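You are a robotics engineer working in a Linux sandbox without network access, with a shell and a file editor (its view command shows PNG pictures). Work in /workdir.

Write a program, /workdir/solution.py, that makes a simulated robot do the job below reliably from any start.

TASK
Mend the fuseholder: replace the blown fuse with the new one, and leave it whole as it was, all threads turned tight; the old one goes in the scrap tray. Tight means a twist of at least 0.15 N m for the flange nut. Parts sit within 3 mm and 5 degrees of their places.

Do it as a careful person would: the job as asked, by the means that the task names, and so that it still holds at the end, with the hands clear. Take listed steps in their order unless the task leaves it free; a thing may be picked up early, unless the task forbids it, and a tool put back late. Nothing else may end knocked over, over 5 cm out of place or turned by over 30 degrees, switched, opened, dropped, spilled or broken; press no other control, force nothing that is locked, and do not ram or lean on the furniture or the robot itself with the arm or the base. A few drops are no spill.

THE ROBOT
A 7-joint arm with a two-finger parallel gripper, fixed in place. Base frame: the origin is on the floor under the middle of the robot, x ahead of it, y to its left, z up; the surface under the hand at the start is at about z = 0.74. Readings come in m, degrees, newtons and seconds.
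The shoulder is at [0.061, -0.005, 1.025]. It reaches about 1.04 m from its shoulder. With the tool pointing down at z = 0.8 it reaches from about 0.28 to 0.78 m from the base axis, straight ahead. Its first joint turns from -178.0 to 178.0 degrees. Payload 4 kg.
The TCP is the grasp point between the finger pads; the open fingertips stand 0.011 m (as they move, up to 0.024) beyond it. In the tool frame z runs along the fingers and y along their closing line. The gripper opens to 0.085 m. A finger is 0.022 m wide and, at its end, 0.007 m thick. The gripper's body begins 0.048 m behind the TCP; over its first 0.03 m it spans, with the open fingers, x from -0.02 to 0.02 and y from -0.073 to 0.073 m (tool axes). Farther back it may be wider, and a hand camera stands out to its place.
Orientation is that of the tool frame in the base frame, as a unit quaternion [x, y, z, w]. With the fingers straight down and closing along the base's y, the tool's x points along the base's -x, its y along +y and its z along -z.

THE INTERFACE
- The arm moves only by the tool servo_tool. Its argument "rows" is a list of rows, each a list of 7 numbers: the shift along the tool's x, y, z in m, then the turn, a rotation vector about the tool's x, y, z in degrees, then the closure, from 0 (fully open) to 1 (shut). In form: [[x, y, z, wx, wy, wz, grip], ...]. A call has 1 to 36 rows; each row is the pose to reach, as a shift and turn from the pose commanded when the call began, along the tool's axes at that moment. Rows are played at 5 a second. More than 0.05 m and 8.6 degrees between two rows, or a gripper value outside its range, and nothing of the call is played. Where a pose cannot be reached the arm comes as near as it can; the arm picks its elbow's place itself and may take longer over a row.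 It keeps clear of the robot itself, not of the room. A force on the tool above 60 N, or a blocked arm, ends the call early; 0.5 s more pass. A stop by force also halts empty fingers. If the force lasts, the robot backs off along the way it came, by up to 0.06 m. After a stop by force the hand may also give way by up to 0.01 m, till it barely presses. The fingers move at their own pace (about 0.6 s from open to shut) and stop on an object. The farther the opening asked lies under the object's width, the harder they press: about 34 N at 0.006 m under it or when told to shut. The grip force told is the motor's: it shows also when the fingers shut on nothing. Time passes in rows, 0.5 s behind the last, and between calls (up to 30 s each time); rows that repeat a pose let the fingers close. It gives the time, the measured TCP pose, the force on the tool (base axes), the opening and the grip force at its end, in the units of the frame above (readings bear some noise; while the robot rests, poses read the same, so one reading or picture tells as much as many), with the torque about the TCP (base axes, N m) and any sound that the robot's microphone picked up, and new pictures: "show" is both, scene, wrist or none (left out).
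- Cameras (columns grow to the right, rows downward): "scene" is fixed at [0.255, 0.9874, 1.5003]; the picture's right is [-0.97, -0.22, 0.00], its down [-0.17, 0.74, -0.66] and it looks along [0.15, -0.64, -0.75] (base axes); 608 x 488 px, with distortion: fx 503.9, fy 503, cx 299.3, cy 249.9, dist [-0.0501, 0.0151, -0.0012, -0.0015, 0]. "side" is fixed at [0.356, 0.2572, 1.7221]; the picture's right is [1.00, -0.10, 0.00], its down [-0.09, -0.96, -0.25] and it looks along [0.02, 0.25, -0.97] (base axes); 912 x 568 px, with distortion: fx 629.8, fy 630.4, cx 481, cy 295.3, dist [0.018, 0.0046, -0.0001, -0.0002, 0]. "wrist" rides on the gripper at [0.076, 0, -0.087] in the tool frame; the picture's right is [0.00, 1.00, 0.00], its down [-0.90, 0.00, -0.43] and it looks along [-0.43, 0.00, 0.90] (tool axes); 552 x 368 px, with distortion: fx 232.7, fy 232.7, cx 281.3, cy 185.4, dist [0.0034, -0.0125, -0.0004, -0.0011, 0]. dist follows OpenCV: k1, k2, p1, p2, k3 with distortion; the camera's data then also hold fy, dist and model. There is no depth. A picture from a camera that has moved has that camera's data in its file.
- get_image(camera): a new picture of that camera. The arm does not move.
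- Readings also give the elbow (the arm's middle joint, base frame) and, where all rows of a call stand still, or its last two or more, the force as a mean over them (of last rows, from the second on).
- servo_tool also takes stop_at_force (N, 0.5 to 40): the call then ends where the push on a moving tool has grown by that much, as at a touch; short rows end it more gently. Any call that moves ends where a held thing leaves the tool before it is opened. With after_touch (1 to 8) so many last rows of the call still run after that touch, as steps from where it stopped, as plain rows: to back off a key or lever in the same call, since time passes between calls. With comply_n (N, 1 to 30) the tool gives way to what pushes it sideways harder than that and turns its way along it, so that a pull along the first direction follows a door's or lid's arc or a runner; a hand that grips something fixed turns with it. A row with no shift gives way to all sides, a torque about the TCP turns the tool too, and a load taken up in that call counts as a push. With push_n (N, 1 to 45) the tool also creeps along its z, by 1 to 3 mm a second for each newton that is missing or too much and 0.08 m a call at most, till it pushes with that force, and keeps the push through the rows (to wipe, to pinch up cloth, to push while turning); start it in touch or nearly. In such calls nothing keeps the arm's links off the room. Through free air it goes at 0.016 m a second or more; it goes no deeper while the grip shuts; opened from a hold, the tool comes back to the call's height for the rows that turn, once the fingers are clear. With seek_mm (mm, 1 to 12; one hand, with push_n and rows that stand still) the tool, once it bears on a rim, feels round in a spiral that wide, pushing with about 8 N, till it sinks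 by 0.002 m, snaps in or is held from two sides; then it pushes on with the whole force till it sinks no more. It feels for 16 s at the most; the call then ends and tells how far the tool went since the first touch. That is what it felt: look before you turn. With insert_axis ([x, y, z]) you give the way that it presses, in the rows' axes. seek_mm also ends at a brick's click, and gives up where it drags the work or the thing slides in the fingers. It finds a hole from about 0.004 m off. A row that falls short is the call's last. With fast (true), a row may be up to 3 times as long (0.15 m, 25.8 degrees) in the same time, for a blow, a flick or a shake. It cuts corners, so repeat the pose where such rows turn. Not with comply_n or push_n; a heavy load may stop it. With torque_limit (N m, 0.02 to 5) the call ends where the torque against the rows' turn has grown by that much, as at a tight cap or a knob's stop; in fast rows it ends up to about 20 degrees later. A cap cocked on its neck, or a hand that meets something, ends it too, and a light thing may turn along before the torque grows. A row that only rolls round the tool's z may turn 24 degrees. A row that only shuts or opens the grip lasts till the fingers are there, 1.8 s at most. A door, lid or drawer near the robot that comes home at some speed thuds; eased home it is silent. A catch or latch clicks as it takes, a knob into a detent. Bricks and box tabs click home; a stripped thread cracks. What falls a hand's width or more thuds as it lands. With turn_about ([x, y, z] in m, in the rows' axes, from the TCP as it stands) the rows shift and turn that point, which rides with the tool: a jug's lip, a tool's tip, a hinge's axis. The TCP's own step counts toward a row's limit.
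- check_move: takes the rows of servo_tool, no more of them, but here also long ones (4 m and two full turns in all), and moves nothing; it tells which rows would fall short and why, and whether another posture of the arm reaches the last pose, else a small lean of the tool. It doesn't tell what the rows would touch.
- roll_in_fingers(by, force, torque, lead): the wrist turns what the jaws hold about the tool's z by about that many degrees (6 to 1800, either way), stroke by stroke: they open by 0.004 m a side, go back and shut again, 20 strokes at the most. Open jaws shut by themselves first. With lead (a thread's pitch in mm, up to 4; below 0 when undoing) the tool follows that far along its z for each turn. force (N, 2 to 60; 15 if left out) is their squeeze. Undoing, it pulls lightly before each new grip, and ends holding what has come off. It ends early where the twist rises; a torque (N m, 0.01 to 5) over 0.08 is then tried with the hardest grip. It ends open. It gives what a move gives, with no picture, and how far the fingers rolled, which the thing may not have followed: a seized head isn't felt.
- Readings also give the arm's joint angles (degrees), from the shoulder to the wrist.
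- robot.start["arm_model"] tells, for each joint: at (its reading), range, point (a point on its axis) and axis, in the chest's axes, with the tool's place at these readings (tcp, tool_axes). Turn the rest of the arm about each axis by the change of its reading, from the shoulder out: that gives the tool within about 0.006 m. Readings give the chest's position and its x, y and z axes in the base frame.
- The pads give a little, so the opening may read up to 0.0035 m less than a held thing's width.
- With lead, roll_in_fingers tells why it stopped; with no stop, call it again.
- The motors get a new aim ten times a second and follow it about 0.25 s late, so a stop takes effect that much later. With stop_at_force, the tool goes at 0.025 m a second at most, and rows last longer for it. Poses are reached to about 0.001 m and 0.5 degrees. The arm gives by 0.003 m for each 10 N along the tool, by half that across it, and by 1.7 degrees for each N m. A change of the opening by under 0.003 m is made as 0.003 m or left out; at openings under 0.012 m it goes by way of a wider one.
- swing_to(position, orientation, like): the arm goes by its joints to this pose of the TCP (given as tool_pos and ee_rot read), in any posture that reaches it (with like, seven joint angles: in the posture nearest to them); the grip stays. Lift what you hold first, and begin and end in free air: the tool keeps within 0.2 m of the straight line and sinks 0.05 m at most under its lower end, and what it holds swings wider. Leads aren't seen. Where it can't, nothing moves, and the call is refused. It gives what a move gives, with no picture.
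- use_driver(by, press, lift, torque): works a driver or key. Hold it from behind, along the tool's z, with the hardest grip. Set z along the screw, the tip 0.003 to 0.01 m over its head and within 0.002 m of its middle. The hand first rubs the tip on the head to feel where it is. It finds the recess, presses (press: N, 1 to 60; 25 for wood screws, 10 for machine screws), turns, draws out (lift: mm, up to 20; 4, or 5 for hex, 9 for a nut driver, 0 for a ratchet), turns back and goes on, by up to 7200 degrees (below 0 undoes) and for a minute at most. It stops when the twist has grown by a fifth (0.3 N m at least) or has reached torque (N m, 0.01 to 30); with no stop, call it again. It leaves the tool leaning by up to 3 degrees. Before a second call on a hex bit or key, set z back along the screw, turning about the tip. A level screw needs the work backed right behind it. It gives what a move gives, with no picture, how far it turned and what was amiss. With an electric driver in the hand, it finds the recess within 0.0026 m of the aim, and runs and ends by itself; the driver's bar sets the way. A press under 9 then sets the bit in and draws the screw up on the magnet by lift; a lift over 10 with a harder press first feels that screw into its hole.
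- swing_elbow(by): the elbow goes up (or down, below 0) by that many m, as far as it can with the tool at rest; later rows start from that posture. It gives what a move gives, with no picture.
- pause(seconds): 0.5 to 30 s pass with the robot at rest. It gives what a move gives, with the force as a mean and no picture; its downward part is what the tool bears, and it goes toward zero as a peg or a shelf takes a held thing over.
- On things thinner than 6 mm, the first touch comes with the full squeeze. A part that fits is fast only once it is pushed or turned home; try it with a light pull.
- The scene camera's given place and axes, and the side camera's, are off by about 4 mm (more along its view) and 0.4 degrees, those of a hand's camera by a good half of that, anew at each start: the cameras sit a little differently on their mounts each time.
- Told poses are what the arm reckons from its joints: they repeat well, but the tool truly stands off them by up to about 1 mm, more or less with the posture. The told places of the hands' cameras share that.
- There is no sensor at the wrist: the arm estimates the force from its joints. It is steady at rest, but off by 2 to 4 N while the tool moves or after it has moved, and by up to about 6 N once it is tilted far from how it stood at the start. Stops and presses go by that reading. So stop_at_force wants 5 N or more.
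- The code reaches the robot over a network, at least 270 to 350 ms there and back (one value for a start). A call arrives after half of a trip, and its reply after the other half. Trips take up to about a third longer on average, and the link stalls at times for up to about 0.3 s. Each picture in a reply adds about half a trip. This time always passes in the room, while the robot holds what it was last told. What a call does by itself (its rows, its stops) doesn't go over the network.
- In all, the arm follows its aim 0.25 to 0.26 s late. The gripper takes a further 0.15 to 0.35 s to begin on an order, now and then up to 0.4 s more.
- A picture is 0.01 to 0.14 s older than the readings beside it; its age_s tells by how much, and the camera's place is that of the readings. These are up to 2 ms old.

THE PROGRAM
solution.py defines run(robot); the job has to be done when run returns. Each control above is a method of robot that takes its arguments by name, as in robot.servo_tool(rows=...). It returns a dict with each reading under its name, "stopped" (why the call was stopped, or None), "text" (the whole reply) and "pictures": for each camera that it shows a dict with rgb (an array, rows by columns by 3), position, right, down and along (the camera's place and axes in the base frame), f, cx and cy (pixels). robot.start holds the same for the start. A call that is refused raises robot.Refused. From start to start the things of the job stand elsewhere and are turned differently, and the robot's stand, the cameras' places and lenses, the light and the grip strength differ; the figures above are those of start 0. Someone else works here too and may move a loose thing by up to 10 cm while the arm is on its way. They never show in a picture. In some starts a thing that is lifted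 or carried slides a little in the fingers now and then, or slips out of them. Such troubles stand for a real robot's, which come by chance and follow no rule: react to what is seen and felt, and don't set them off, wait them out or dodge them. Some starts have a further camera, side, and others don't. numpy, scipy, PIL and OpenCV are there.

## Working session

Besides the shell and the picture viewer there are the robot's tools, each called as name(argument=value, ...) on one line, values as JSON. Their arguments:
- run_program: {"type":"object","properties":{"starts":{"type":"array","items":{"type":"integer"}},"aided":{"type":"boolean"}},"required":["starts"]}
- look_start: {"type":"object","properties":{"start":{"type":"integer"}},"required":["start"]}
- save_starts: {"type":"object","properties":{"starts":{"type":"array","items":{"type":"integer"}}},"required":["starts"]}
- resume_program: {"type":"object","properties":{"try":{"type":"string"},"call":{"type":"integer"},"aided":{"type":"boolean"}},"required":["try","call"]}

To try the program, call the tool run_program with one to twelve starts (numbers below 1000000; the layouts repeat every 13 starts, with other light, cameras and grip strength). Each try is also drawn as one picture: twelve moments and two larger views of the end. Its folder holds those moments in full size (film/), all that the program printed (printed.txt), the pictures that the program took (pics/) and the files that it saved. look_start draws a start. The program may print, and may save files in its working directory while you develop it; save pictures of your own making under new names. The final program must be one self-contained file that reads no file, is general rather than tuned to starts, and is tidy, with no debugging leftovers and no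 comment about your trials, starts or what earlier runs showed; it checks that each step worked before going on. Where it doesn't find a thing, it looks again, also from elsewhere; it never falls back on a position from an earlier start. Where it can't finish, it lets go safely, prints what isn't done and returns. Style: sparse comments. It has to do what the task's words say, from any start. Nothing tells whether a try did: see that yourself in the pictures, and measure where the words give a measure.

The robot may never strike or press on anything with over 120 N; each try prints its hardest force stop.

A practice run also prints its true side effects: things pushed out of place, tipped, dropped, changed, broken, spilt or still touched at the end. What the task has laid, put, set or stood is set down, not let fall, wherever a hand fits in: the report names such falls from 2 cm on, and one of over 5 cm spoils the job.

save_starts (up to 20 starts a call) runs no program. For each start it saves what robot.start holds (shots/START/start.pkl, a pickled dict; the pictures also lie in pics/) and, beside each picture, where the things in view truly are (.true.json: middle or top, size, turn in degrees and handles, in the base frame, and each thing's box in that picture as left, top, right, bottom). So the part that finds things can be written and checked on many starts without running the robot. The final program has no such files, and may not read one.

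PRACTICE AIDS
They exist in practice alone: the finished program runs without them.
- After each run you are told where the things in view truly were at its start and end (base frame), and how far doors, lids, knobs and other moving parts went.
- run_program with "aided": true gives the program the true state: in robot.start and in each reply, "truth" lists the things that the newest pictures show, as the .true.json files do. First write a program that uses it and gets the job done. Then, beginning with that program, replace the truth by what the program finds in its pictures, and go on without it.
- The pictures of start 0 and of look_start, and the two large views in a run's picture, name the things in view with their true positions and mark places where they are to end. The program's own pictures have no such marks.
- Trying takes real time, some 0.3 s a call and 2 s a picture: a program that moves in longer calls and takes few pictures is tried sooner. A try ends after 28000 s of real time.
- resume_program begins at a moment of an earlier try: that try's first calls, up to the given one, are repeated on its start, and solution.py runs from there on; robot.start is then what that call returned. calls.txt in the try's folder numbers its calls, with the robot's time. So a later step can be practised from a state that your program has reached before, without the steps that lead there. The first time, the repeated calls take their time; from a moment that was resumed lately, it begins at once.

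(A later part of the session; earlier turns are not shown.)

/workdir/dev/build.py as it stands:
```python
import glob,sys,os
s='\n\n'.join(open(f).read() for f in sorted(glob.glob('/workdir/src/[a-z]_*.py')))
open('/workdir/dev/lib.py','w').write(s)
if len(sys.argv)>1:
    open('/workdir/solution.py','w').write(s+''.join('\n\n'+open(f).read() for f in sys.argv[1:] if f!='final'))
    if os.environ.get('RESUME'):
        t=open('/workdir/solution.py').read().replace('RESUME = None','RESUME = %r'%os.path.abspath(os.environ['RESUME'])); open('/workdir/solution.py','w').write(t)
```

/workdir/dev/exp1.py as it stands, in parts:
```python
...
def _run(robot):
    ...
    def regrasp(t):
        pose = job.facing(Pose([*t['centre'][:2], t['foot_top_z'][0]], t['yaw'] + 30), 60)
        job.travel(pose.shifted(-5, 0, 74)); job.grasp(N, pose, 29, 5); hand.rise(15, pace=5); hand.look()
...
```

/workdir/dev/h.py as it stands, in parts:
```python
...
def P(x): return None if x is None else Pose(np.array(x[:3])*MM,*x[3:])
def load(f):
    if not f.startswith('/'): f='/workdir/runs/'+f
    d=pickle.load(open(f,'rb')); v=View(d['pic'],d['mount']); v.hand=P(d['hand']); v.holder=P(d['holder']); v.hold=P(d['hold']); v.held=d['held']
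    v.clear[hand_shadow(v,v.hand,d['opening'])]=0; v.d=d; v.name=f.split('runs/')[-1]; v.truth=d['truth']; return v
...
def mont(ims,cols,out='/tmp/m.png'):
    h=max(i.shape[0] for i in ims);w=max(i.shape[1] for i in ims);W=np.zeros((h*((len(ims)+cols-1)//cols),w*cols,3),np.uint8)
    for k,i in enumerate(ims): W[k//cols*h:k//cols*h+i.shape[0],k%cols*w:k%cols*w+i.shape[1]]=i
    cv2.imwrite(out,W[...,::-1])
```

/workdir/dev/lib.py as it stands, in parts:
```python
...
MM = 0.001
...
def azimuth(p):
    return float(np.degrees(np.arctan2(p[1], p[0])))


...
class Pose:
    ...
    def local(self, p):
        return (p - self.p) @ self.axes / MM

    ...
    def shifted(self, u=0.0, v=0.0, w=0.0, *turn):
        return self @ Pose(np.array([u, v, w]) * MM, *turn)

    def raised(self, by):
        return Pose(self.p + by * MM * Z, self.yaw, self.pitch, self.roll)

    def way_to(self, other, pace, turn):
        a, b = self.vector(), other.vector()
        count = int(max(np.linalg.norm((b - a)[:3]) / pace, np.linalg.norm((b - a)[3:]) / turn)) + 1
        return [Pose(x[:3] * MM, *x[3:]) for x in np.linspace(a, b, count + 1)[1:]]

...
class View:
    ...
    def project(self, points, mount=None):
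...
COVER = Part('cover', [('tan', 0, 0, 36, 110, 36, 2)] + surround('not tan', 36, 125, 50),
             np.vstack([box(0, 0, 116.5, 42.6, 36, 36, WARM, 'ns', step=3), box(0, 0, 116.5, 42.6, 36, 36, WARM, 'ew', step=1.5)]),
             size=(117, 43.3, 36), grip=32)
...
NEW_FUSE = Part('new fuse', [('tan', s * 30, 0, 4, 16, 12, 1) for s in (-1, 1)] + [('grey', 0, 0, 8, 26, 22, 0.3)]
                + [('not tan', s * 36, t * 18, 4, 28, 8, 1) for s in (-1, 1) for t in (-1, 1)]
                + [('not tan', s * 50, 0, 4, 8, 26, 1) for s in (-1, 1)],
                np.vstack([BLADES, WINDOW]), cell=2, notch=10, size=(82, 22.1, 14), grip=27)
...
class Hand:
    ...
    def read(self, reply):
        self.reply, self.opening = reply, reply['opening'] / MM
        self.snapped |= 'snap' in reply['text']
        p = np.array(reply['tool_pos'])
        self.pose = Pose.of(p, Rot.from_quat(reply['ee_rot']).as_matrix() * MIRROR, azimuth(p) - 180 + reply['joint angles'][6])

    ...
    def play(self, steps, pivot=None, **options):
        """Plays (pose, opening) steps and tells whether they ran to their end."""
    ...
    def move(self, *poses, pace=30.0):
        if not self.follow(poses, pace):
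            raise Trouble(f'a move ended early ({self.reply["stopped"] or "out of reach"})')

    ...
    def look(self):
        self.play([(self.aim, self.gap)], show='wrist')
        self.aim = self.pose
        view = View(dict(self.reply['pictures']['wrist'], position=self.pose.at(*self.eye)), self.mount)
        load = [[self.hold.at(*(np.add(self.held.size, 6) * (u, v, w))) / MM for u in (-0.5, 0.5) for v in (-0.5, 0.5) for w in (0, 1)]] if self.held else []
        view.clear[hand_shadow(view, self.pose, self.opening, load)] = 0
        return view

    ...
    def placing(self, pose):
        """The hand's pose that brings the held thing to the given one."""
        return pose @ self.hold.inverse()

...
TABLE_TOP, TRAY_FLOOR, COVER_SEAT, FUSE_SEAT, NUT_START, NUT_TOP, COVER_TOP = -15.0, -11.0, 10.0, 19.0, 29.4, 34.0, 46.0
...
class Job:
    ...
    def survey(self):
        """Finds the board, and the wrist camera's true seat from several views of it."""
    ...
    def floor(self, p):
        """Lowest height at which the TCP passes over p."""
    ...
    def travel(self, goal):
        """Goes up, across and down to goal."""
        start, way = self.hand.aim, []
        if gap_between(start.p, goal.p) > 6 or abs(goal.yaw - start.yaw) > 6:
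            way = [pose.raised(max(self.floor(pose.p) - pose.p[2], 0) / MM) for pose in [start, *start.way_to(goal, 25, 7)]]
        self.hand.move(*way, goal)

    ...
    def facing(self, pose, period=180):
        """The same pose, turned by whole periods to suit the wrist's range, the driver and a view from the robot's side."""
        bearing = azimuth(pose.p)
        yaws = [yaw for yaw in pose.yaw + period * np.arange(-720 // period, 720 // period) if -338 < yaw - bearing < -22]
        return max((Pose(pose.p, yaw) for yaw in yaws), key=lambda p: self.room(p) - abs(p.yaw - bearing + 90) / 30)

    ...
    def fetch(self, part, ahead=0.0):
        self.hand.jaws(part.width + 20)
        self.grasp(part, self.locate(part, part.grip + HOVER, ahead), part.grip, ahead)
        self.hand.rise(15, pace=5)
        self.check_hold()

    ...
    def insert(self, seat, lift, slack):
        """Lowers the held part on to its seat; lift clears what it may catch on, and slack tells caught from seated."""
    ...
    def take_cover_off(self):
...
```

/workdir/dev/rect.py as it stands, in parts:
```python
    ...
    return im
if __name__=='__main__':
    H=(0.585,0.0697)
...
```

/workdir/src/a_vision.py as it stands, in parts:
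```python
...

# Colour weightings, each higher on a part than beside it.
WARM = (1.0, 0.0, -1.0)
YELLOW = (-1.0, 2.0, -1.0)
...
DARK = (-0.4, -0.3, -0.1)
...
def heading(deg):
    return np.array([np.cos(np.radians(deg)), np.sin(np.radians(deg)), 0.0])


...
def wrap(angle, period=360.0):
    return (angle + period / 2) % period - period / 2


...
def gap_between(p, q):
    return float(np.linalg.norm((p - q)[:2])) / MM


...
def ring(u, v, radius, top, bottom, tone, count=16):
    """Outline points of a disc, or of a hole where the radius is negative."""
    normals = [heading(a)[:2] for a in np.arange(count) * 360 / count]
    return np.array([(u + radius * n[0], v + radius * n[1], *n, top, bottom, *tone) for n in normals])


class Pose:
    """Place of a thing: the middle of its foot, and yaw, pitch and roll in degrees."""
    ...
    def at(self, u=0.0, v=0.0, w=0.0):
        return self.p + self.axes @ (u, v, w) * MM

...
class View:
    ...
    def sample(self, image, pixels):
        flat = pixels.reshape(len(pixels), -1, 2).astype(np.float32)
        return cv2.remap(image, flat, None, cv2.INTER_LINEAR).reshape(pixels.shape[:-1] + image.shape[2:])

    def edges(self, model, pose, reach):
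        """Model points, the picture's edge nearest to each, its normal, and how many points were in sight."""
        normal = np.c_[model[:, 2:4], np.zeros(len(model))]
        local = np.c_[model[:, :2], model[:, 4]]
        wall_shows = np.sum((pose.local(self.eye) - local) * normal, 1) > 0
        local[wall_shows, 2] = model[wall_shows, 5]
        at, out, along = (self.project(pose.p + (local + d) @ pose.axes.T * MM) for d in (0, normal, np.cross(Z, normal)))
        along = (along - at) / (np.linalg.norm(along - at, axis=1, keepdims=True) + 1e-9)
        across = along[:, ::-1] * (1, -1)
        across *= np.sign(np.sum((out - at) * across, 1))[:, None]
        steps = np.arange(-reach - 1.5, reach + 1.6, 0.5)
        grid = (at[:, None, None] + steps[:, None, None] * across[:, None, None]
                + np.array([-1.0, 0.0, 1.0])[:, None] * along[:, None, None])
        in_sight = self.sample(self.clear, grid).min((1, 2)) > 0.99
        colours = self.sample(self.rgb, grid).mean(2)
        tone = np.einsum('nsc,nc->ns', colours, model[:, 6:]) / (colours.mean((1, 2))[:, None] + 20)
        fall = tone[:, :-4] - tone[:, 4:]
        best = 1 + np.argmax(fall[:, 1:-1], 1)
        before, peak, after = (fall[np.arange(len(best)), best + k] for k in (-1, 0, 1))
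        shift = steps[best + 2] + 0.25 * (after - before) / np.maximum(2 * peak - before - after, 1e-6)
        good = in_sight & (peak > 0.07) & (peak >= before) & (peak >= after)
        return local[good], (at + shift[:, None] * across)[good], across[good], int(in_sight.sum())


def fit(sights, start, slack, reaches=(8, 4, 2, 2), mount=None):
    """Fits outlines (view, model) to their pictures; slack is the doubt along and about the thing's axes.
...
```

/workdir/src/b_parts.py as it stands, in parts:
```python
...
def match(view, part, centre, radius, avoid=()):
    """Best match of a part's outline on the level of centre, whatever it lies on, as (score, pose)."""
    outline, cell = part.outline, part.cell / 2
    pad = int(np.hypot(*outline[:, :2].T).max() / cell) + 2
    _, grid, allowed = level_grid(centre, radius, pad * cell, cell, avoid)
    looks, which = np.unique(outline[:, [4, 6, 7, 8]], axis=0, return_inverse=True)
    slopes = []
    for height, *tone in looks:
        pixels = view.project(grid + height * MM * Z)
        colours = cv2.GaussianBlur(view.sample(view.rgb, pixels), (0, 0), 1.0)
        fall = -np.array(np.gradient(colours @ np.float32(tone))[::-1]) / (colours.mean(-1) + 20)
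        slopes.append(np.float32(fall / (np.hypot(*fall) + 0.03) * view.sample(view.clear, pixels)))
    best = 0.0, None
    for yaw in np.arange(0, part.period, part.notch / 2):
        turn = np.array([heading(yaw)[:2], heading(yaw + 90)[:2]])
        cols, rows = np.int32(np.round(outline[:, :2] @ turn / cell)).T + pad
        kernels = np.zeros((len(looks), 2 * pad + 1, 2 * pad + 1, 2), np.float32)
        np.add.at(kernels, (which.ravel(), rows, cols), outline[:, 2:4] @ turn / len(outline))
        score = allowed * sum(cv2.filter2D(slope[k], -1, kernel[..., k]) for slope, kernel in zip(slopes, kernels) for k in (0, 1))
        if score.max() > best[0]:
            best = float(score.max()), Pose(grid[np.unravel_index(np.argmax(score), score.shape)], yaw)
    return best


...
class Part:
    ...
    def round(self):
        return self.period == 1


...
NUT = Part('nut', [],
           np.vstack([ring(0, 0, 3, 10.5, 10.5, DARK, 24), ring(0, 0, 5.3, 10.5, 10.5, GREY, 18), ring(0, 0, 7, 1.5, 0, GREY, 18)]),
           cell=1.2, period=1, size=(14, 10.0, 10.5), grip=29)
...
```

```bash
cd /workdir && for s in 110 112 101 102; do echo == $s; grep -A60 "> set_down" runs/023_start$s/log.txt | grep -E "LOOK|LETGO|!|left the" | sed 's/| amber.*//; s/new fus[^|]*|//' | tail -9 | cut -c1-200; done; for s in 110 112 109 106 104; do grep -E "< locate|LETGO (left|right)" runs/022_start$s/log.txt | tr -s ' ' | cut -c1-60 | tr '\n' ';'; echo; done
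python - <<'EOF'
import sys; sys.path.insert(0,'/workdir/dev')
from h import *
ims=[]
for s in (103,111,108,101,102,105,110,112):
    row=[]
    for f in sorted(glob.glob(f'/workdir/runs/023_start{s}/v*.pkl')):
        v=load(f)
        if v.held or int(f[-7:-4])<9: continue
        for t in v.truth:
            if t['name']=='flange nut' and np.linalg.norm(v.holder.local(np.array(t['centre']))[:2]-(31,0))>4:
                c=v.project(np.array([t['centre']]))[0]; im=cv2.getRectSubPix(np.uint8(v.rgb),(44,44),tuple(map(float,c)))
                row.append(cv2.resize(im,None,fx=3,fy=3,interpolation=cv2.INTER_CUBIC))
    row=row[:5]+row[5:][-10:]
    ims+=row+[np.zeros((132,132,3),np.uint8)]*(15-len(row))
mont(ims,15)
EOF
```

```text
== 110
  75.5   LOOK 7  flange  [-29.5   0.3  23.4] y-0 t0 | flange  [31.5  0.2 23.4] y-0 t0 
 101.9   LOOK 8  flange  [-30.8   0.2  24.4] y60 t0 | flange  [31.2  0.3 23.4] y0 t0 
 256.6   LETGO left nut [  -0.8 -183.5  -15.    -0.1   -0.2   -0.1]
 263.2   LOOK 9  flange  [  -0.5 -182.8  -14.6] y30 t0 | flange  [31.2  0.3 23.4] y0 t0 
 267.5   LOOK 10  flange  [  -0.5 -182.8  -14.6] y30 t0 | flange  [31.2  0.3 23.4] y0 t0 
 271.8   LOOK 11  flange  [  -0.5 -182.8  -14.6] y30 t0 | flange  [31.2  0.3 23.4] y0 t0 
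 278.0   LOOK 12  flange  [  -0.5 -182.8  -14.6] y30 t0 | flange  [31.2  0.3 23.4] y0 t0 
 283.2   LOOK 13  flange  [  -0.5 -182.8  -14.6] y30 t0 | flange  [31.2  0.3 23.4] y0 t0 
 295.7 !  grasp Trouble the left nut was not gripped squarely
== 112
  70.1   LOOK 7  flange  [-30.3   0.2  23.2] y0 t0 | flange  [30.7  0.6 23.2] y0 t0 
  94.9   LOOK 8  flange  [-30.3   0.2  24.2] y60 t0 | flange  [30.7  0.5 23.2] y0 t0 
 251.8   LETGO left nut [ -64.7 -192.   -15.5    0.     0.2   -0. ]
 257.9   LOOK 9  flange  [ -64.2 -192.   -14.8] y30 t0 | flange  [30.7  0.5 23.2] y0 t0 
 262.1   LOOK 10  flange  [ -64.2 -192.   -14.8] y30 t0 | flange  [30.7  0.5 23.2] y0 t0 
 266.2   LOOK 11  flange  [ -64.2 -192.   -14.8] y30 t0 | flange  [30.7  0.5 23.2] y0 t0 
 272.1   LOOK 12  flange  [ -64.2 -192.   -14.8] y30 t0 | flange  [30.7  0.5 23.2] y0 t0 
 277.0   LOOK 13  flange  [ -64.2 -192.   -14.8] y30 t0 | flange  [30.7  0.5 23.2] y0 t0 
 288.8 !  grasp Trouble the left nut was not gripped squarely
== 101
 257.7   LETGO left nut [ -63.5 -202.2  -14.9    0.1   -0.1    0. ]
 264.0   LOOK 9  flange  [ -63.5 -202.3  -15.1] y30 t0 | flange  [30.6 -0.8 22.9] y-0 t0 
 268.2   LOOK 10  flange  [ -63.5 -202.3  -15.1] y30 t0 | flange  [30.6 -0.8 22.9] y-0 t0 
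 272.3   LOOK 11  flange  [ -63.5 -202.3  -15.1] y30 t0 | flange  [30.6 -0.8 22.9] y-0 t0 
 278.3   LOOK 12  flange  [ -63.5 -202.3  -15.1] y30 t0 | flange  [30.6 -0.8 22.9] y-0 t0 
 283.3   LOOK 13  flange  [ -63.5 -202.3  -15.1] y30 t0 | flange  [30.6 -0.8 22.9] y-0 t0 
 296.6   LOOK 14  flange  [ -63.5 -202.3   -0.1] y30 t1 | flange  [30.6 -0.8 22.9] y-0 t0 
 299.0    #112 7 [] at [  51.9 -194.2   28.3    0.2    0.1   -0.1] err [0.7 0.8 0.4] F [ 0.4  1.9 -1. ] Mz 0.01 op 0.0 gf 23.5 el 1.33 stopped in row 7: the held thing left the tool 
 299.0 !  set_down Dropped the left nut slipped out
== 102
 258.9   LOOK 11  flange  [  46.7 -176.7  -15. ] y30 t0 | flange  [30.4  0.3 23. ] y0 t0 
 265.1   LOOK 12  flange  [  46.7 -176.7  -15. ] y30 t0 | flange  [30.4  0.3 23. ] y0 t0 
 270.2   LOOK 13  flange  [  46.7 -176.7  -15. ] y30 t0 | flange  [30.4  0.3 23. ] y0 t0 
 283.6   LOOK 14  flange  [  46.7 -176.7   -1. ] y30 t0 | flange  [30.4  0.3 23. ] y0 t0 
 295.4   LOOK 15  flange  [-67.5 -52.9   0. ] y30 t0 | flange  [30.4  0.3 23. ] y0 t0 
 299.7   LOOK 16  flange  [-67.5 -52.9   0. ] y30 t0 | flange  [30.4  0.3 23. ] y0 t0 
 303.9   LOOK 17  flange  [-67.5 -52.9   0. ] y30 t0 | flange  [30.4  0.3 23. ] y0 t0 
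 310.0   LOOK 18  flange  [-67.5 -52.9   0. ] y30 t0 | flange  [30.4  0.3 23. ] y0 t0 
 315.0   LOOK 19  flange  [-67.5 -52.9   0. ] y30 t0 | flange  [30.4  0.3 23. ] y0 t0 
 242.9 LETGO left nut [-86.1 -35.2 -0.2 -0.3 0.1 0.1]; 415.6 LETGO right nut [ 85.2 -35.5 0.1 -0. 0.1 -0.2]; 423.0 < locate [ 237.8 -131.3 -15. -14.9 0. 0. ]; 444.4 < locate [ 230.1 -129. -15. -14.9 0. 0. ]; 458.1 < locate [ 79. -209. -15. 26.6 0. 0. ]; 486.5 < locate [-84.4 -35.1 0. 0. 0. 0. ]; 509.2 LETGO left nut [-29.8 -0.3 28.9 -30. 0. 0.4]; 686.5 < locate [ 84.5 -34.6 0. 0. 0. 0. ]; 708.8 LETGO right nut [ 30.9 -0.1 29.4 -30. -0.1 0.2]; 884.0 < locate [ -0.5 -114.5 -15. -0.1 0. 0. ];
 244.1 LETGO left nut [-84.9 -35.8 -0.6 0. -0. -0.2]; 411.3 LETGO right nut [ 84.6 -35.9 -1.1 0. 0.2 0.1]; 418.0 < locate [239.7 -25.3 -15. -9.3 0. 0. ]; 435.4 < locate [240. -25.1 -15. -9.3 0. 0. ]; 453.1 < locate [-276.2 -215.3 -15. 67.3 0. 0. ]; 480.7 < locate [-84.2 -35.9 0. 0. 0. 0. ]; 501.4 LETGO left nut [-30.6 -0.3 29.2 -29.8 -0.1 -0.2]; 684.4 < locate [ 83.6 -35.6 0. 0. 0. 0. ]; 705.7 LETGO right nut [ 30. 0.4 29.6 -30.1 0.3 0. ]; 886.1 < locate [ -1.2 -114.6 -15. 0.2 0. 0. ];
 236.0 LETGO left nut [-85.1 -36.3 -0.8 0. 0. -0.2]; 401.5 LETGO right nut [ 85.3 -35. -1.1 0. 0. 0.3]; 408.6 < locate [ 190.7 -126.4 -15. 24.6 0. 0. ]; 430.0 < locate [ 183.3 -129.5 -15. 24.6 0. 0. ]; 450.8 < locate [-269.8 -34.9 -15. 46.1 0. 0. ]; 487.8 < locate [-83.4 -35.9 0. 0. 0. 0. ]; 511.4 LETGO left nut [-29.8 -0.5 28.9 -29.9 -0.1 0.1]; 688.8 < locate [ 86.2 -35.1 0. 0. 0. 0. ]; 712.0 LETGO right nut [ 31.4 -0.6 29.3 -30.2 -0.1 -0. ]; 887.8 < locate [ 1.2 -115.1 -15. 0.1 0. 0. ];
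 233.8 LETGO left nut [-85.6 -35.4 -1. 0.1 0.1 -0. ]; 406.9 LETGO right nut [ 85.2 -35.7 -0.9 0.1 -0.1 0. ]; 413.5 < locate [227.1 -72.2 -15. 9.6 0. 0. ]; 433.4 < locate [219.2 -73.7 -15. 9.6 0. 0. ]; 450.2 < locate [-267.3 -103.8 -15. -58.2 0. 0. ]; 477.7 < locate [-84.3 -35.7 0. 0. 0. 0. ]; 499.2 LETGO left nut [-30.1 0.2 29.2 -30.2 0.4 0.4]; 681.3 < locate [ 84.7 -35.7 0. 0. 0. 0. ]; 703.0 LETGO right nut [ 30.8 0.1 29.3 -29.9 -0.1 -0.5]; 886.9 < locate [ -0.7 -114.5 -15. -0.1 0. 0. ];
 228.9 LETGO left nut [-85.3 -35.9 -0.4 -0. 0.1 0.1]; 390.8 LETGO right nut [ 85.3 -35.8 -0.5 -0.1 -0.1 0.1]; 397.9 < locate [263.8 -46.7 -15. 8.8 0. 0. ]; 418.2 < locate [255.9 -47.9 -15. 8.7 0. 0. ]; 435.0 < locate [-197.9 29.8 -15. 70.6 0. 0. ]; 461.3 < locate [-84.3 -35.6 0. 0. 0. 0. ]; 488.9 LETGO left nut [-30.1 -0.6 31.1 -30.1 0. -0.1]; 658.8 < locate [ 85. -35.5 0. 0. 0. 0. ]; 679.6 LETGO right nut [ 30.7 0. 28.9 -29.6 0.1 0.3]; 854.9 < locate [ -1.7 -114.6 -15. 0.4 0. 0. ];
```

View /tmp/m.png

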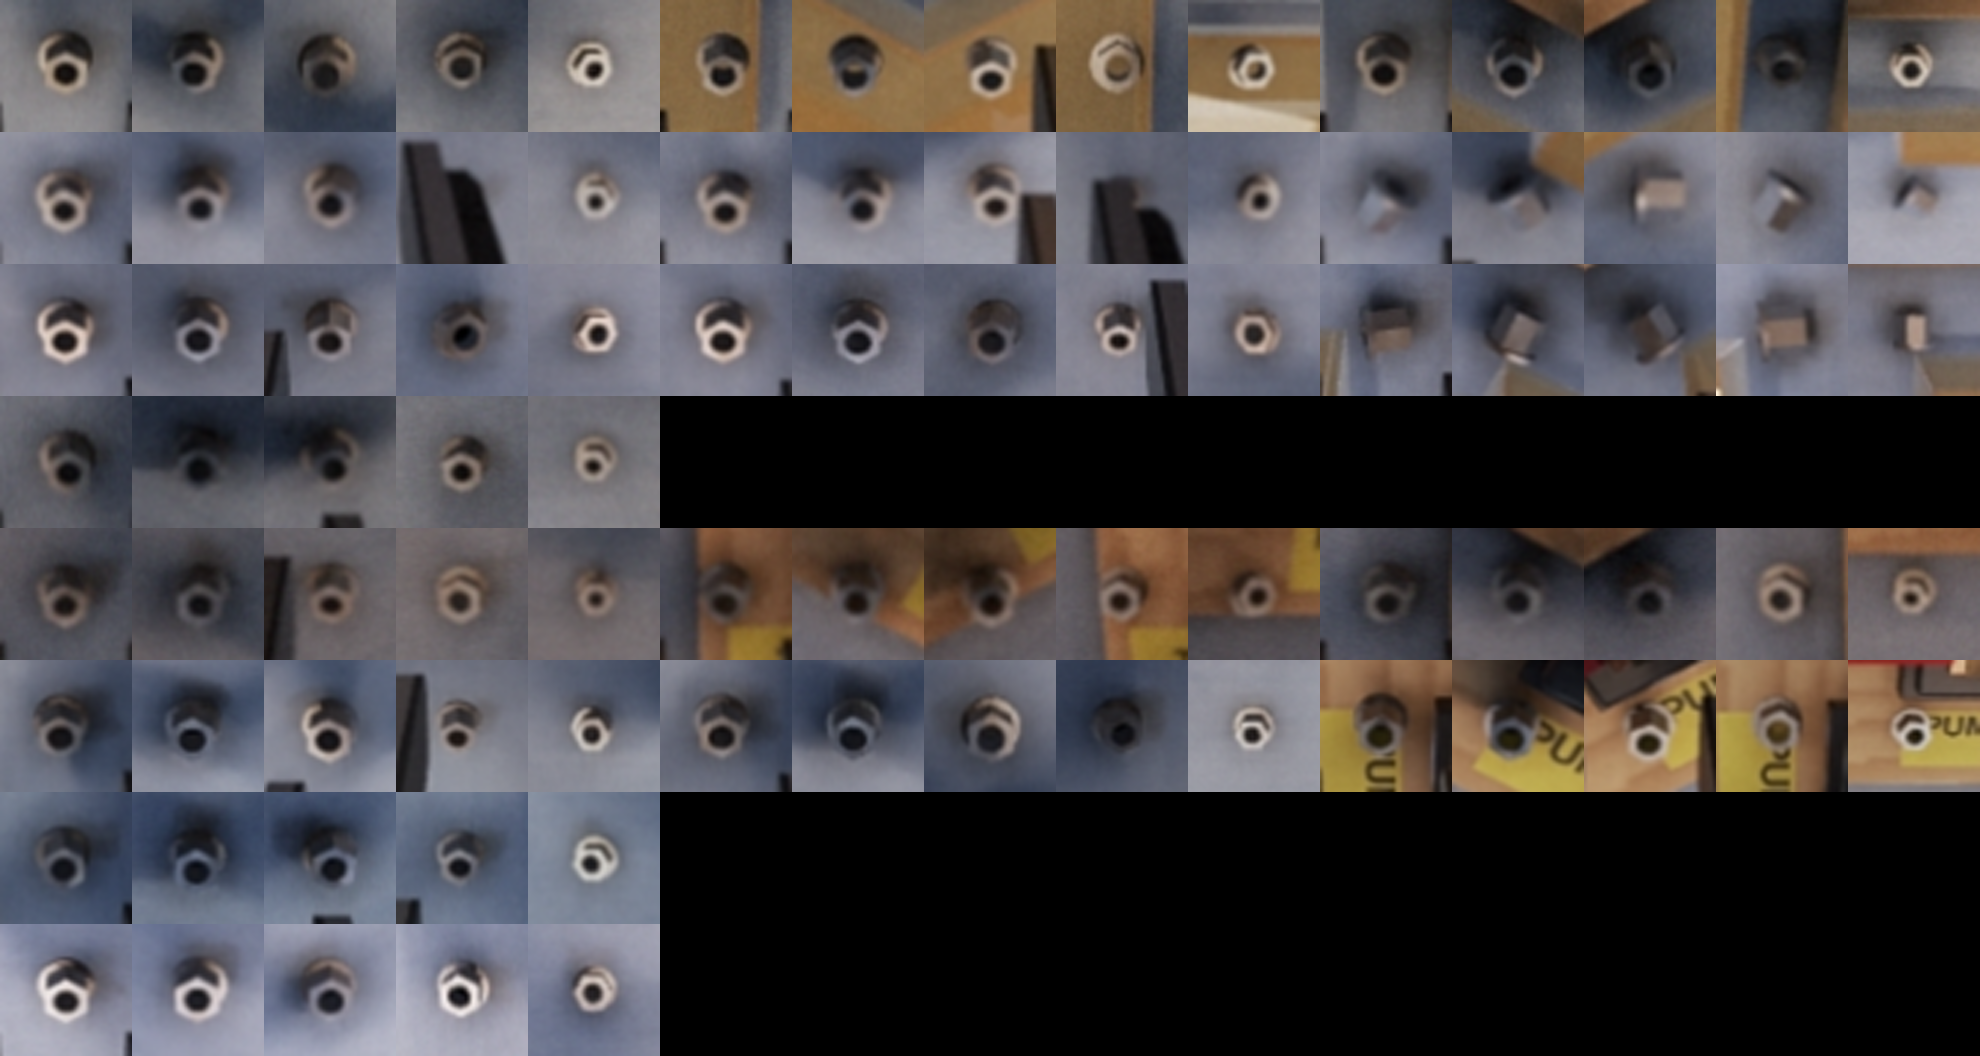

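```bash
cd /workdir && cp -r src dev/src_022 && python - <<'EOF'
import re
p='/workdir/src/a_vision.py'; s=open(p).read()
s=s.replace("""# Colour weightings, each higher on a part than beside it.
""","""# Colour weightings, each higher on a part than beside it; ANY takes every change of colour.
ANY = (0.0, 0.0, 0.0)
""")
s=s.replace("""        tone = np.einsum('nsc,nc->ns', colours, model[:, 6:]) / (colours.mean((1, 2))[:, None] + 20)
        fall = tone[:, :-4] - tone[:, 4:]
""","""        change = (colours[:, :-4] - colours[:, 4:]) / (colours.mean((1, 2))[:, None, None] + 20)
        fall = np.where(model[:, 6:].any(1)[:, None], np.einsum('nsc,nc->ns', change, model[:, 6:]), 0.5 * np.linalg.norm(change, axis=2))
""")
open(p,'w').write(s)
p='/workdir/src/b_parts.py'; s=open(p).read()
s=s.replace("""        fall = -np.array(np.gradient(colours @ np.float32(tone))[::-1]) / (colours.mean(-1) + 20)
        slopes.append(np.float32(fall / (np.hypot(*fall) + 0.03) * view.sample(view.clear, pixels)))
""","""        down, right = np.gradient(colours, axis=(0, 1)) / (colours.mean(-1, keepdims=True) + 20)
        fall = -(right + 1j * down)
        fall = fall @ tone if any(tone) else np.mean(fall ** 2, -1) / 0.03
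        slopes.append(np.complex64(fall / (np.abs(fall) + 0.03) * view.sample(view.clear, pixels)))
""")
s=s.replace("""        turn = np.array([heading(yaw)[:2], heading(yaw + 90)[:2]])
        cols, rows = np.int32(np.round(outline[:, :2] @ turn / cell)).T + pad
        kernels = np.zeros((len(looks), 2 * pad + 1, 2 * pad + 1, 2), np.float32)
        np.add.at(kernels, (which.ravel(), rows, cols), outline[:, 2:4] @ turn / len(outline))
        score = allowed * sum(cv2.filter2D(slope[k], -1, kernel[..., k]) for slope, kernel in zip(slopes, kernels) for k in (0, 1))
""","""        place, normal = ((outline[:, k] + 1j * outline[:, k + 1]) * np.exp(1j * np.radians(yaw)) for k in (0, 2))
        rows, cols = np.int32(np.round([place.imag / cell, place.real / cell])) + pad
        kernels = np.zeros((len(looks), 2 * pad + 1, 2 * pad + 1), np.complex64)
        np.add.at(kernels, (which.ravel(), rows, cols), np.where(outline[:, 6:].any(1), normal, normal ** 2) / len(outline))
        score = allowed * sum(cv2.filter2D(half(slope), -1, half(kernel)) for slope, kernel in zip(slopes, kernels) for half in (np.real, np.imag))
""")
open(p,'w').write(s)
EOF
python dev/build.py; cat > dev/nut1.py <<'EOF'
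from h import *
from multiprocessing import Pool
def cases():
    out=[]
    for f in sorted(glob.glob('/workdir/runs/02[1-3]_*/v*.pkl')):
        d=pickle.load(open(f,'rb'))
        if d['held'] or d['holder'] is None or int(f[-7:-4])<9: continue
        H=P(d['holder']); hand=P(d['hand'])
        for t in d['truth'] or []:
            if t['name']=='flange nut' and t['foot_top_z'][0]<.76 and gap_between(np.array(t['centre']),hand.p)<45 and hand.p[2]<.87: out.append((f,t))
    return out
def hexa(r,top,bottom,tone):
    return np.array([(*(r*heading(a)+t*heading(a+90))[:2],*heading(a)[:2],top,bottom,*tone) for a in range(30,390,60) for t in (-1.6,0,1.6)])
V={'old':NUT,
 'hole':replace(NUT,outline=ring(0,0,3,10.5,10.5,DARK,24)),
 'any':replace(NUT,outline=np.vstack([ring(0,0,3,10.5,10.5,DARK,24),ring(0,0,5.3,10.5,10.5,ANY,18),ring(0,0,7,1.5,0,ANY,18)])),
 'any2':replace(NUT,outline=np.vstack([ring(0,0,2.8,10.5,10.5,DARK,30),ring(0,0,5.3,10.5,10.5,ANY,12),ring(0,0,7,1.5,0,ANY,12)])),
 'hex':replace(NUT,outline=np.vstack([ring(0,0,2.9,10.5,10.5,DARK,24),hexa(5,10.5,10.5,ANY),ring(0,0,7,1.5,0,ANY,12)]),period=60,notch=20),
}
def one(c):
    f,t=c; v=load(f); z=v.holder.p[2]+(0 if t['foot_top_z'][0]>.75 else -.015); tp=np.array([*t['centre'][:2],z]); r={}
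    for k,part in V.items():
        sc,rough=match(v,part,tp+(.01,.005,0),.03)
        pose,share=fit([(v,part.outline)],rough,(5,5,.2,.01 if part.round else 10,.05,.05),(3,2,2))
        sc2,_=match(v,part,tp,.12,[(Pose(tp),24,24)])
        r[k]=(sc,share,gap_between(pose.p,tp),sc2,wrap(pose.yaw-t['yaw'],60))
    return f[-25:],t['tilt'],t['foot_top_z'][0]>.75,r
if __name__=='__main__':
    R=Pool(8).map(one,cases()); pickle.dump(R,open('/tmp/nut1.pkl','wb'))
    for name,sel in (('table',lambda x:x[1]<10 and not x[2]),('board',lambda x:x[1]<10 and x[2]),('side',lambda x:x[1]>10)):
        for k in V:
            a=np.array([x[3][k] for x in R if sel(x)]); 
            print(name,len(a),k,'score',np.percentile(a[:,0],[0,10,50,100]),'share',np.percentile(a[:,1],[0,10,50,100]),'err',np.percentile(a[:,2],[50,90,100]),'false',np.percentile(a[:,3],[50,90,100]),'yaw',np.percentile(abs(a[:,4]),[50,90]) if k=='hex' else '')
EOF
cd dev; nproc; time OMP_NUM_THREADS=1 python nut1.py
```

```text
2
table 51 old score [0.11 0.16 0.22 0.33] share [0.07 0.12 0.25 0.57] err [10.19 37.45 41.96] false [0.29 0.52 0.54] yaw 
table 51 hole score [0.17 0.81 0.85 0.89] share [0.12 1.   1.   1.  ] err [ 0.83  1.46 40.88] false [0.44 0.86 0.89] yaw 
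table 51 any score [0.06 0.5  0.63 0.74] share [0.   0.62 0.68 0.8 ] err [ 0.81  1.46 13.44] false [0.25 0.51 0.56] yaw 
table 51 any2 score [0.09 0.61 0.7  0.8 ] share [0.   0.72 0.76 0.83] err [ 0.81  1.43 12.09] false [0.26 0.59 0.62] yaw 
table 51 hex score [0.08 0.57 0.67 0.79] share [0.   0.61 0.7  0.8 ] err [ 0.8   1.39 13.5 ] false [0.26 0.58 0.63] yaw [25.57 28.99]
board 52 old score [0.52 0.68 0.72 0.76] share [0.72 0.83 0.9  0.93] err [0.65 1.34 2.02] false [0.49 0.53 0.6 ] yaw 
board 52 hole score [0.76 0.81 0.86 0.91] share [0.79 1.   1.   1.  ] err [0.63 1.4  2.01] false [0.71 0.84 0.87] yaw 
board 52 any score [0.47 0.61 0.68 0.76] share [0.37 0.64 0.7  0.77] err [0.6  1.41 7.9 ] false [0.43 0.46 0.5 ] yaw 
board 52 any2 score [0.56 0.68 0.74 0.8 ] share [0.63 0.72 0.77 0.83] err [0.59 1.35 2.02] false [0.48 0.54 0.58] yaw 
board 52 hex score [0.51 0.66 0.72 0.8 ] share [0.57 0.65 0.7  0.8 ] err [0.58 1.35 1.91] false [0.46 0.51 0.55] yaw [26.96 29.51]
side 7 old score [0.22 0.22 0.25 0.29] share [0.14 0.21 0.27 0.32] err [ 8.89 27.27 38.23] false [0.31 0.52 0.56] yaw 
side 7 hole score [0.48 0.53 0.63 0.69] share [0.46 0.53 0.71 0.92] err [6.52 9.34 9.8 ] false [0.52 0.75 0.76] yaw 
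side 7 any score [0.25 0.28 0.4  0.46] share [0.25 0.29 0.35 0.52] err [7.   9.14 9.74] false [0.3  0.44 0.45] yaw 
side 7 any2 score [0.33 0.37 0.44 0.52] share [0.26 0.28 0.43 0.61] err [5.26 9.09 9.8 ] false [0.34 0.5  0.5 ] yaw 
side 7 hex score [0.3  0.33 0.45 0.51] share [0.3  0.31 0.35 0.48] err [6.55 9.05 9.72] false [0.36 0.47 0.49] yaw [12.14 19.22]
real	1m1.586s
user	1m54.327s
sys	0m5.855s
```

```bash
cd /workdir/dev && python - <<'EOF'
import pickle,numpy as np
np.set_printoptions(precision=2,suppress=True,linewidth=200)
R=pickle.load(open('/tmp/nut1.pkl','rb'))
up=[x for x in R if x[1]<10]
y=np.array([30-abs(x[3]['hex'][4]) for x in up]); print(np.sort(y).round())
for x in sorted(up,key=lambda x:x[3]['hex'][0])[:7]: print(x[0],x[2],np.array(x[3]['hex']),np.array(x[3]['any2']))
print()
for x in sorted(up,key=lambda x:-x[3]['hex'][3])[:8]: print(x[0],x[2],np.array(x[3]['hex']))
EOF
```

```text
[ 0.  0.  0.  0.  0.  0.  0.  0.  1.  1.  1.  1.  1.  1.  1.  1.  1.  1.  1.  1.  1.  1.  2.  2.  2.  2.  2.  2.  2.  2.  2.  2.  2.  2.  2.  2.  3.  3.  3.  3.  3.  3.  3.  3.  3.  3.  3.  3.  4.
  4.  4.  4.  4.  4.  4.  4.  4.  4.  4.  4.  4.  4.  4.  4.  5.  5.  5.  5.  5.  5.  5.  5.  5.  6.  6.  6.  6.  6.  6.  7.  7.  7.  7.  7.  8.  8.  8.  8.  8.  8.  8.  9.  9. 10. 11. 12. 12. 12.
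 12. 13. 15. 15. 17.]
uns/023_start111/v018.pkl False [  0.08   0.    13.5    0.21 -25.  ] [ 0.09  0.   12.09  0.25 15.  ]
uns/023_start102/v017.pkl True [  0.51   0.61   0.59   0.5  -29.23] [0.6  0.67 0.64 0.5  0.  ]
uns/023_start102/v023.pkl False [  0.52   0.61   0.18   0.45 -25.57] [0.57 0.74 0.17 0.42 2.  ]
uns/023_start102/v022.pkl False [  0.53   0.69   0.34   0.44 -29.68] [0.54 0.74 0.27 0.41 2.  ]
uns/023_start101/v011.pkl False [  0.53   0.76   0.63   0.28 -25.73] [ 0.56  0.75  0.71  0.27 15.  ]
uns/023_start111/v023.pkl False [ 0.55  0.68  1.67  0.5  22.79] [ 0.6   0.76  1.47  0.52 13.  ]
uns/023_start102/v016.pkl True [  0.55   0.61   0.29   0.44 -28.64] [0.56 0.74 0.3  0.41 0.  ]

uns/023_start102/v012.pkl False [ 0.71  0.7   0.63  0.63 29.17]
uns/023_start102/v009.pkl False [  0.68   0.76   0.67   0.61 -26.97]
uns/023_start103/v011.pkl False [ 0.59  0.67  1.05  0.6  15.32]
uns/023_start102/v021.pkl False [  0.65   0.7    0.36   0.59 -25.11]
uns/023_start102/v010.pkl False [ 0.69  0.8   0.83  0.59 28.55]
uns/023_start103/v022.pkl False [  0.61   0.61   0.89   0.58 -20.27]
uns/023_start103/v010.pkl False [  0.68   0.7    0.89   0.58 -26.47]
uns/023_start102/v024.pkl False [  0.75   0.78   0.51   0.57 -28.23]
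```

```bash
cd /workdir
cat > dev/exp2.py <<'EOF'
def _run(robot):
    job = Job(robot); hand = job.hand; rng = np.random.default_rng(int(robot.start['pictures']['wrist']['rgb'].sum()))
    job.survey(); job.take_cover_off()
    def true(name):
        job.travel(job.holder.shifted(0, -60, 170)); hand.play([(hand.aim, hand.gap)], show='both')
        t = [t for t in hand.reply['truth'] if t['name'] == name][0]
        print(name, job.holder.local(np.array(t['centre'])).round(), 'yaw %.0f' % wrap(t['yaw'] - job.holder.yaw, 180), 'tilt', t['tilt'])
        return t
    def pictures(t):
        at = job.facing(Pose([*t['centre'][:2], job.holder.p[2]], t['yaw']))
        for du, dv, w, turn in ((0, 0, 150, 0), (0, 0, 95, 0), (0, 0, 95, -90 if at.yaw - azimuth(at.p) > -180 else 90)):
            job.travel(at.shifted(du, dv, w, turn)); hand.look()
    def drop(goal, at):
        a = hand.aim.raised(max(job.floor(hand.aim.p) - hand.aim.p[2], 0) / MM)
        way = [p.raised(max(job.floor(p.p) - p.p[2], 0) / MM) for p in a.way_to(goal, 25, 7)]
        j = min(range(len(way)), key=lambda i: abs(gap_between(way[i].p, goal.p) - at - 45))
        hand.move(a); w = hand.held.width; hand.held = None
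        hand.play([(p, 0 if i < j else w + 14) for i, p in enumerate(way)] + [(way[-1], w + 14)] * 2)
    job.fetch(NEW_FUSE); drop(hand.placing(job.holder.shifted(w=FUSE_SEAT)).raised(25), rng.uniform(20, 120)); pictures(true('new fuse'))
    job.fetch(COVER); drop(hand.placing(job.holder.shifted(w=COVER_SEAT)).raised(32), rng.uniform(10, 80)); pictures(true('amber cover'))
EOF
python dev/build.py dev/tail.py dev/exp2.py
```

```text
(no output)
```

run_program(starts=[103,104,106,107,108,109,110,111], aided=true)

```text
start 103: the program ran to its end; ended at 130 s after 70 calls; force stops 0; side effects: none; picture: runs/024_start103/film.png
truly, at the start (base frame, m): new fuse middle [0.46, 0.289, 0.747], turned -93.0 degrees; flange nut middle [0.59, 0.449, 0.784], turned -45.0 degrees; flange nut middle [0.633, 0.406, 0.784], turned -45.0 degrees; amber cover middle [0.612, 0.428, 0.783], turned -45.0 degrees; blown fuse middle [0.612, 0.428, 0.781], turned -45.0 degrees; scrap tray top [0.688, 0.163, 0.744], turned -37.0 degrees
truly, at the end (base frame, m): new fuse middle [0.544, 0.382, 0.751], turned -58.0 degrees; flange nut middle [0.59, 0.449, 0.784], turned -45.0 degrees; flange nut middle [0.633, 0.406, 0.784], turned -45.0 degrees; amber cover middle [0.47, 0.404, 0.762], turned -54.0 degrees; blown fuse middle [0.612, 0.428, 0.781], turned -45.0 degrees; scrap tray top [0.688, 0.163, 0.744], turned -37.0 degrees; scrap tray middle [0.688, 0.163, 0.751], turned -37.0 degrees; leaflet middle [0.739, 0.674, 0.873], turned -49.0 degrees; nut driver middle [0.838, 0.336, 0.807], turned -45.0 degrees
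new fuse [-16. -81.  -4.] yaw -12 tilt 90
amber cover [ -83. -117.    7.] yaw -9 tilt 90
 129.3 END holder [611.3 427.6 754.8 -45.2   0.    0. ] mount [-0.5  0.5  2.3 -0.1 -0.  -0.3] cpu 5

start 104: the program ran to its end; ended at 132 s after 70 calls; force stops 0; side effects: none; picture: runs/024_start104/film.png
truly, at the start (base frame, m): new fuse middle [0.316, 0.624, 0.747], turned -154.0 degrees; flange nut middle [0.413, 0.485, 0.784], turned -45.0 degrees; flange nut middle [0.456, 0.442, 0.784], turned -45.0 degrees; amber cover middle [0.435, 0.463, 0.783], turned -45.0 degrees; blown fuse middle [0.435, 0.463, 0.781], turned -45.0 degrees; scrap tray top [0.588, 0.244, 0.744], turned -36.0 degrees
truly, at the end (base frame, m): new fuse middle [0.445, 0.579, 0.751], turned 138.0 degrees; flange nut middle [0.413, 0.485, 0.784], turned -45.0 degrees; flange nut middle [0.456, 0.442, 0.784], turned -45.0 degrees; amber cover middle [0.368, 0.396, 0.758], turned -45.0 degrees; blown fuse middle [0.435, 0.463, 0.781], turned -45.0 degrees; scrap tray top [0.588, 0.244, 0.744], turned -36.0 degrees; scrap tray middle [0.588, 0.244, 0.751], turned -36.0 degrees; nut driver middle [0.661, 0.371, 0.807], turned -45.0 degrees; leaflet middle [0.684, 0.691, 0.873], turned -60.0 degrees
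new fuse [-75.  89.  -4.] yaw 3 tilt 90
amber cover [  0. -95.   3.] yaw -0 tilt 0
 132.1 END holder [435.3 463.5 755.1 -45.    0.    0. ] mount [ 3.7  0.6 -2.4 -0.1 -0.  -0. ] cpu 5

start 106: the program ran to its end; ended at 132 s after 70 calls; force stops 0; side effects: none; picture: runs/024_start106/film.png
truly, at the start (base frame, m): new fuse middle [0.315, 0.581, 0.747], turned -103.0 degrees; flange nut middle [0.555, 0.485, 0.784], turned -45.0 degrees; flange nut middle [0.598, 0.441, 0.784], turned -45.0 degrees; amber cover middle [0.576, 0.463, 0.783], turned -45.0 degrees; blown fuse middle [0.576, 0.463, 0.781], turned -45.0 degrees; scrap tray top [0.685, 0.251, 0.744], turned -35.0 degrees
truly, at the end (base frame, m): new fuse middle [0.444, 0.52, 0.762], turned -80.0 degrees; flange nut middle [0.555, 0.485, 0.784], turned -45.0 degrees; flange nut middle [0.598, 0.441, 0.784], turned -45.0 degrees; amber cover middle [0.508, 0.395, 0.758], turned -50.0 degrees; blown fuse middle [0.576, 0.463, 0.781], turned -45.0 degrees; scrap tray top [0.685, 0.251, 0.744], turned -35.0 degrees; scrap tray middle [0.685, 0.251, 0.751], turned -35.0 degrees; nut driver middle [0.803, 0.371, 0.807], turned -45.0 degrees; leaflet middle [0.795, 0.643, 0.873], turned -33.0 degrees
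new fuse [-133.  -53.    7.] yaw -35 tilt 0
amber cover [  0. -96.   3.] yaw -5 tilt 0
 131.4 END holder [575.7 462.8 755.1 -45.2   0.    0. ] mount [-0.4 -0.9  1.1  0.1 -0.3 -0.2] cpu 5

start 107: the program ran to its end; ended at 134 s after 72 calls; force stops 0; side effects: none; picture: runs/024_start107/film.png
truly, at the start (base frame, m): new fuse middle [0.295, 0.297, 0.747], turned 86.0 degrees; flange nut middle [0.519, 0.379, 0.784], turned -45.0 degrees; flange nut middle [0.563, 0.335, 0.784], turned -45.0 degrees; amber cover middle [0.541, 0.357, 0.783], turned -45.0 degrees; blown fuse middle [0.541, 0.357, 0.781], turned -45.0 degrees; scrap tray top [0.685, 0.186, 0.744], turned -43.0 degrees; nut driver middle [0.767, 0.265, 0.807], turned -45.0 degrees; scrap tray middle [0.685, 0.186, 0.751], turned -43.0 degrees
truly, at the end (base frame, m): new fuse middle [0.404, 0.362, 0.747], turned 135.0 degrees; flange nut middle [0.519, 0.379, 0.784], turned -45.0 degrees; flange nut middle [0.563, 0.335, 0.784], turned -45.0 degrees; amber cover middle [0.484, 0.294, 0.758], turned -46.0 degrees; blown fuse middle [0.541, 0.357, 0.781], turned -45.0 degrees; scrap tray top [0.685, 0.186, 0.744], turned -43.0 degrees; scrap tray middle [0.685, 0.186, 0.751], turned -43.0 degrees; nut driver middle [0.767, 0.265, 0.807], turned -45.0 degrees; leaflet middle [0.815, 0.518, 0.873], turned -52.0 degrees
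new fuse [-79. -92.  11.] yaw 0 tilt 34
amber cover [  4. -84.   3.] yaw -1 tilt 0
 134.1 END holder [540.8 356.6 754.7 -45.1   0.    0. ] mount [-0.1 -0.2 -4.9  0.1 -0.   0. ] cpu 6

start 108: the program ran to its end; ended at 141 s after 70 calls; force stops 0; side effects: none; picture: runs/024_start108/film.png
truly, at the start (base frame, m): new fuse middle [0.29, 0.69, 0.747], turned -165.0 degrees; flange nut middle [0.519, 0.52, 0.784], turned -45.0 degrees; flange nut middle [0.563, 0.477, 0.784], turned -45.0 degrees; amber cover middle [0.541, 0.499, 0.783], turned -45.0 degrees; blown fuse middle [0.541, 0.499, 0.781], turned -45.0 degrees; scrap tray top [0.592, 0.3, 0.744], turned -11.0 degrees; scrap tray middle [0.592, 0.3, 0.751], turned -11.0 degrees
truly, at the end (base frame, m): new fuse middle [0.394, 0.532, 0.747], turned 124.0 degrees; flange nut middle [0.519, 0.52, 0.784], turned -45.0 degrees; flange nut middle [0.563, 0.477, 0.784], turned -45.0 degrees; amber cover middle [0.439, 0.393, 0.758], turned -39.0 degrees; blown fuse middle [0.541, 0.499, 0.781], turned -45.0 degrees; scrap tray top [0.592, 0.3, 0.744], turned -11.0 degrees; scrap tray middle [0.592, 0.3, 0.751], turned -11.0 degrees; nut driver middle [0.767, 0.407, 0.807], turned -45.0 degrees; leaflet middle [0.799, 0.651, 0.873], turned -38.0 degrees
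new fuse [-128.  -80.   -8.] yaw -11 tilt 0
amber cover [   2. -146.    3.] yaw 6 tilt 180
 140.5 END holder [540.8 498.  754.8 -45.    0.    0. ] mount [-1.   0.7  0.1  0.1 -0.2 -0.1] cpu 6

start 109: the program ran to its end; ended at 139 s after 70 calls; force stops 0; side effects: none; picture: runs/024_start109/film.png
truly, at the start (base frame, m): new fuse middle [0.55, 0.341, 0.747], turned 136.0 degrees; flange nut middle [0.585, 0.1, 0.784], turned -90.0 degrees; flange nut middle [0.585, 0.039, 0.784], turned -90.0 degrees; amber cover middle [0.585, 0.07, 0.783], turned -90.0 degrees; blown fuse middle [0.585, 0.07, 0.781], turned -90.0 degrees; scrap tray top [0.458, -0.119, 0.744], turned -65.0 degrees
truly, at the end (base frame, m): new fuse middle [0.597, 0.205, 0.766], turned 118.0 degrees; flange nut middle [0.585, 0.1, 0.784], turned -90.0 degrees; flange nut middle [0.585, 0.039, 0.784], turned -90.0 degrees; amber cover middle [0.496, 0.07, 0.758], turned -90.0 degrees; blown fuse middle [0.585, 0.07, 0.781], turned -90.0 degrees; scrap tray top [0.458, -0.119, 0.744], turned -65.0 degrees; scrap tray middle [0.458, -0.119, 0.751], turned -65.0 degrees; nut driver middle [0.68, -0.155, 0.807], turned -90.0 degrees; leaflet middle [0.937, -0.015, 0.873], turned -101.0 degrees
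new fuse [-134.   12.   11.] yaw 28 tilt 90
amber cover [  1. -89.   3.] yaw 0 tilt 0
 138.8 END holder [585.   70.8 755.5 -90.1   0.    0. ] mount [-0.9 -1.   0.1  0.1  0.1 -0.2] cpu 5

start 110: the program ran to its end; ended at 144 s after 71 calls; force stops 0; side effects: none; picture: runs/024_start110/film.png
truly, at the start (base frame, m): new fuse middle [0.375, -0.208, 0.747], turned -63.0 degrees; flange nut middle [0.585, -0.1, 0.784], turned -90.0 degrees; flange nut middle [0.585, -0.161, 0.784], turned -90.0 degrees; amber cover middle [0.585, -0.13, 0.783], turned -90.0 degrees; blown fuse middle [0.585, -0.13, 0.781], turned -90.0 degrees; scrap tray top [0.453, -0.367, 0.744], turned -105.0 degrees; scrap tray middle [0.453, -0.367, 0.751], turned -105.0 degrees
truly, at the end (base frame, m): new fuse middle [0.501, -0.172, 0.783], turned -70.0 degrees; flange nut middle [0.585, -0.1, 0.784], turned -90.0 degrees; flange nut middle [0.585, -0.161, 0.784], turned -90.0 degrees; amber cover middle [0.495, -0.123, 0.758], turned -91.0 degrees; blown fuse middle [0.585, -0.13, 0.781], turned -90.0 degrees; scrap tray top [0.453, -0.367, 0.744], turned -105.0 degrees; leaflet middle [0.755, -0.067, 0.873], turned -88.0 degrees; scrap tray middle [0.453, -0.367, 0.751], turned -105.0 degrees; nut driver middle [0.68, -0.355, 0.807], turned -90.0 degrees
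new fuse [  43. -114.   28.] yaw 13 tilt 0
amber cover [ -7. -90.   3.] yaw -1 tilt 0
 143.7 END holder [ 585.  -130.1  754.9  -90.2    0.     0. ] mount [ 0.4 -0.8 -0.2  0.1  0.2 -0.2] cpu 5

start 111: the program ran to its end; ended at 138 s after 72 calls; force stops 0; side effects: none; picture: runs/024_start111/film.png
truly, at the start (base frame, m): new fuse middle [0.421, 0.626, 0.747], turned 4.0 degrees; flange nut middle [0.449, 0.449, 0.784], turned -45.0 degrees; flange nut middle [0.492, 0.406, 0.784], turned -45.0 degrees; amber cover middle [0.47, 0.428, 0.783], turned -45.0 degrees; blown fuse middle [0.47, 0.428, 0.781], turned -45.0 degrees; scrap tray top [0.607, 0.2, 0.744], turned -40.0 degrees; scrap tray middle [0.607, 0.2, 0.751], turned -40.0 degrees; nut driver middle [0.697, 0.336, 0.807], turned -45.0 degrees
truly, at the end (base frame, m): new fuse middle [0.432, 0.588, 0.747], turned 0.0 degrees; flange nut middle [0.449, 0.449, 0.784], turned -45.0 degrees; flange nut middle [0.492, 0.406, 0.784], turned -45.0 degrees; amber cover middle [0.409, 0.368, 0.758], turned -46.0 degrees; blown fuse middle [0.47, 0.428, 0.781], turned -45.0 degrees; scrap tray top [0.607, 0.2, 0.744], turned -40.0 degrees; scrap tray middle [0.607, 0.2, 0.751], turned -40.0 degrees; nut driver middle [0.697, 0.336, 0.807], turned -45.0 degrees; leaflet middle [0.759, 0.536, 0.873], turned -32.0 degrees
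new fuse [-143.   86.   -8.] yaw 45 tilt 0
amber cover [ -2. -85.   3.] yaw -1 tilt 0
 137.5 END holder [471.2 426.3 755.  -45.3   0.    0. ] mount [ 0.1 -0.2  2.9  0.1 -0.1 -0. ] cpu 6
```

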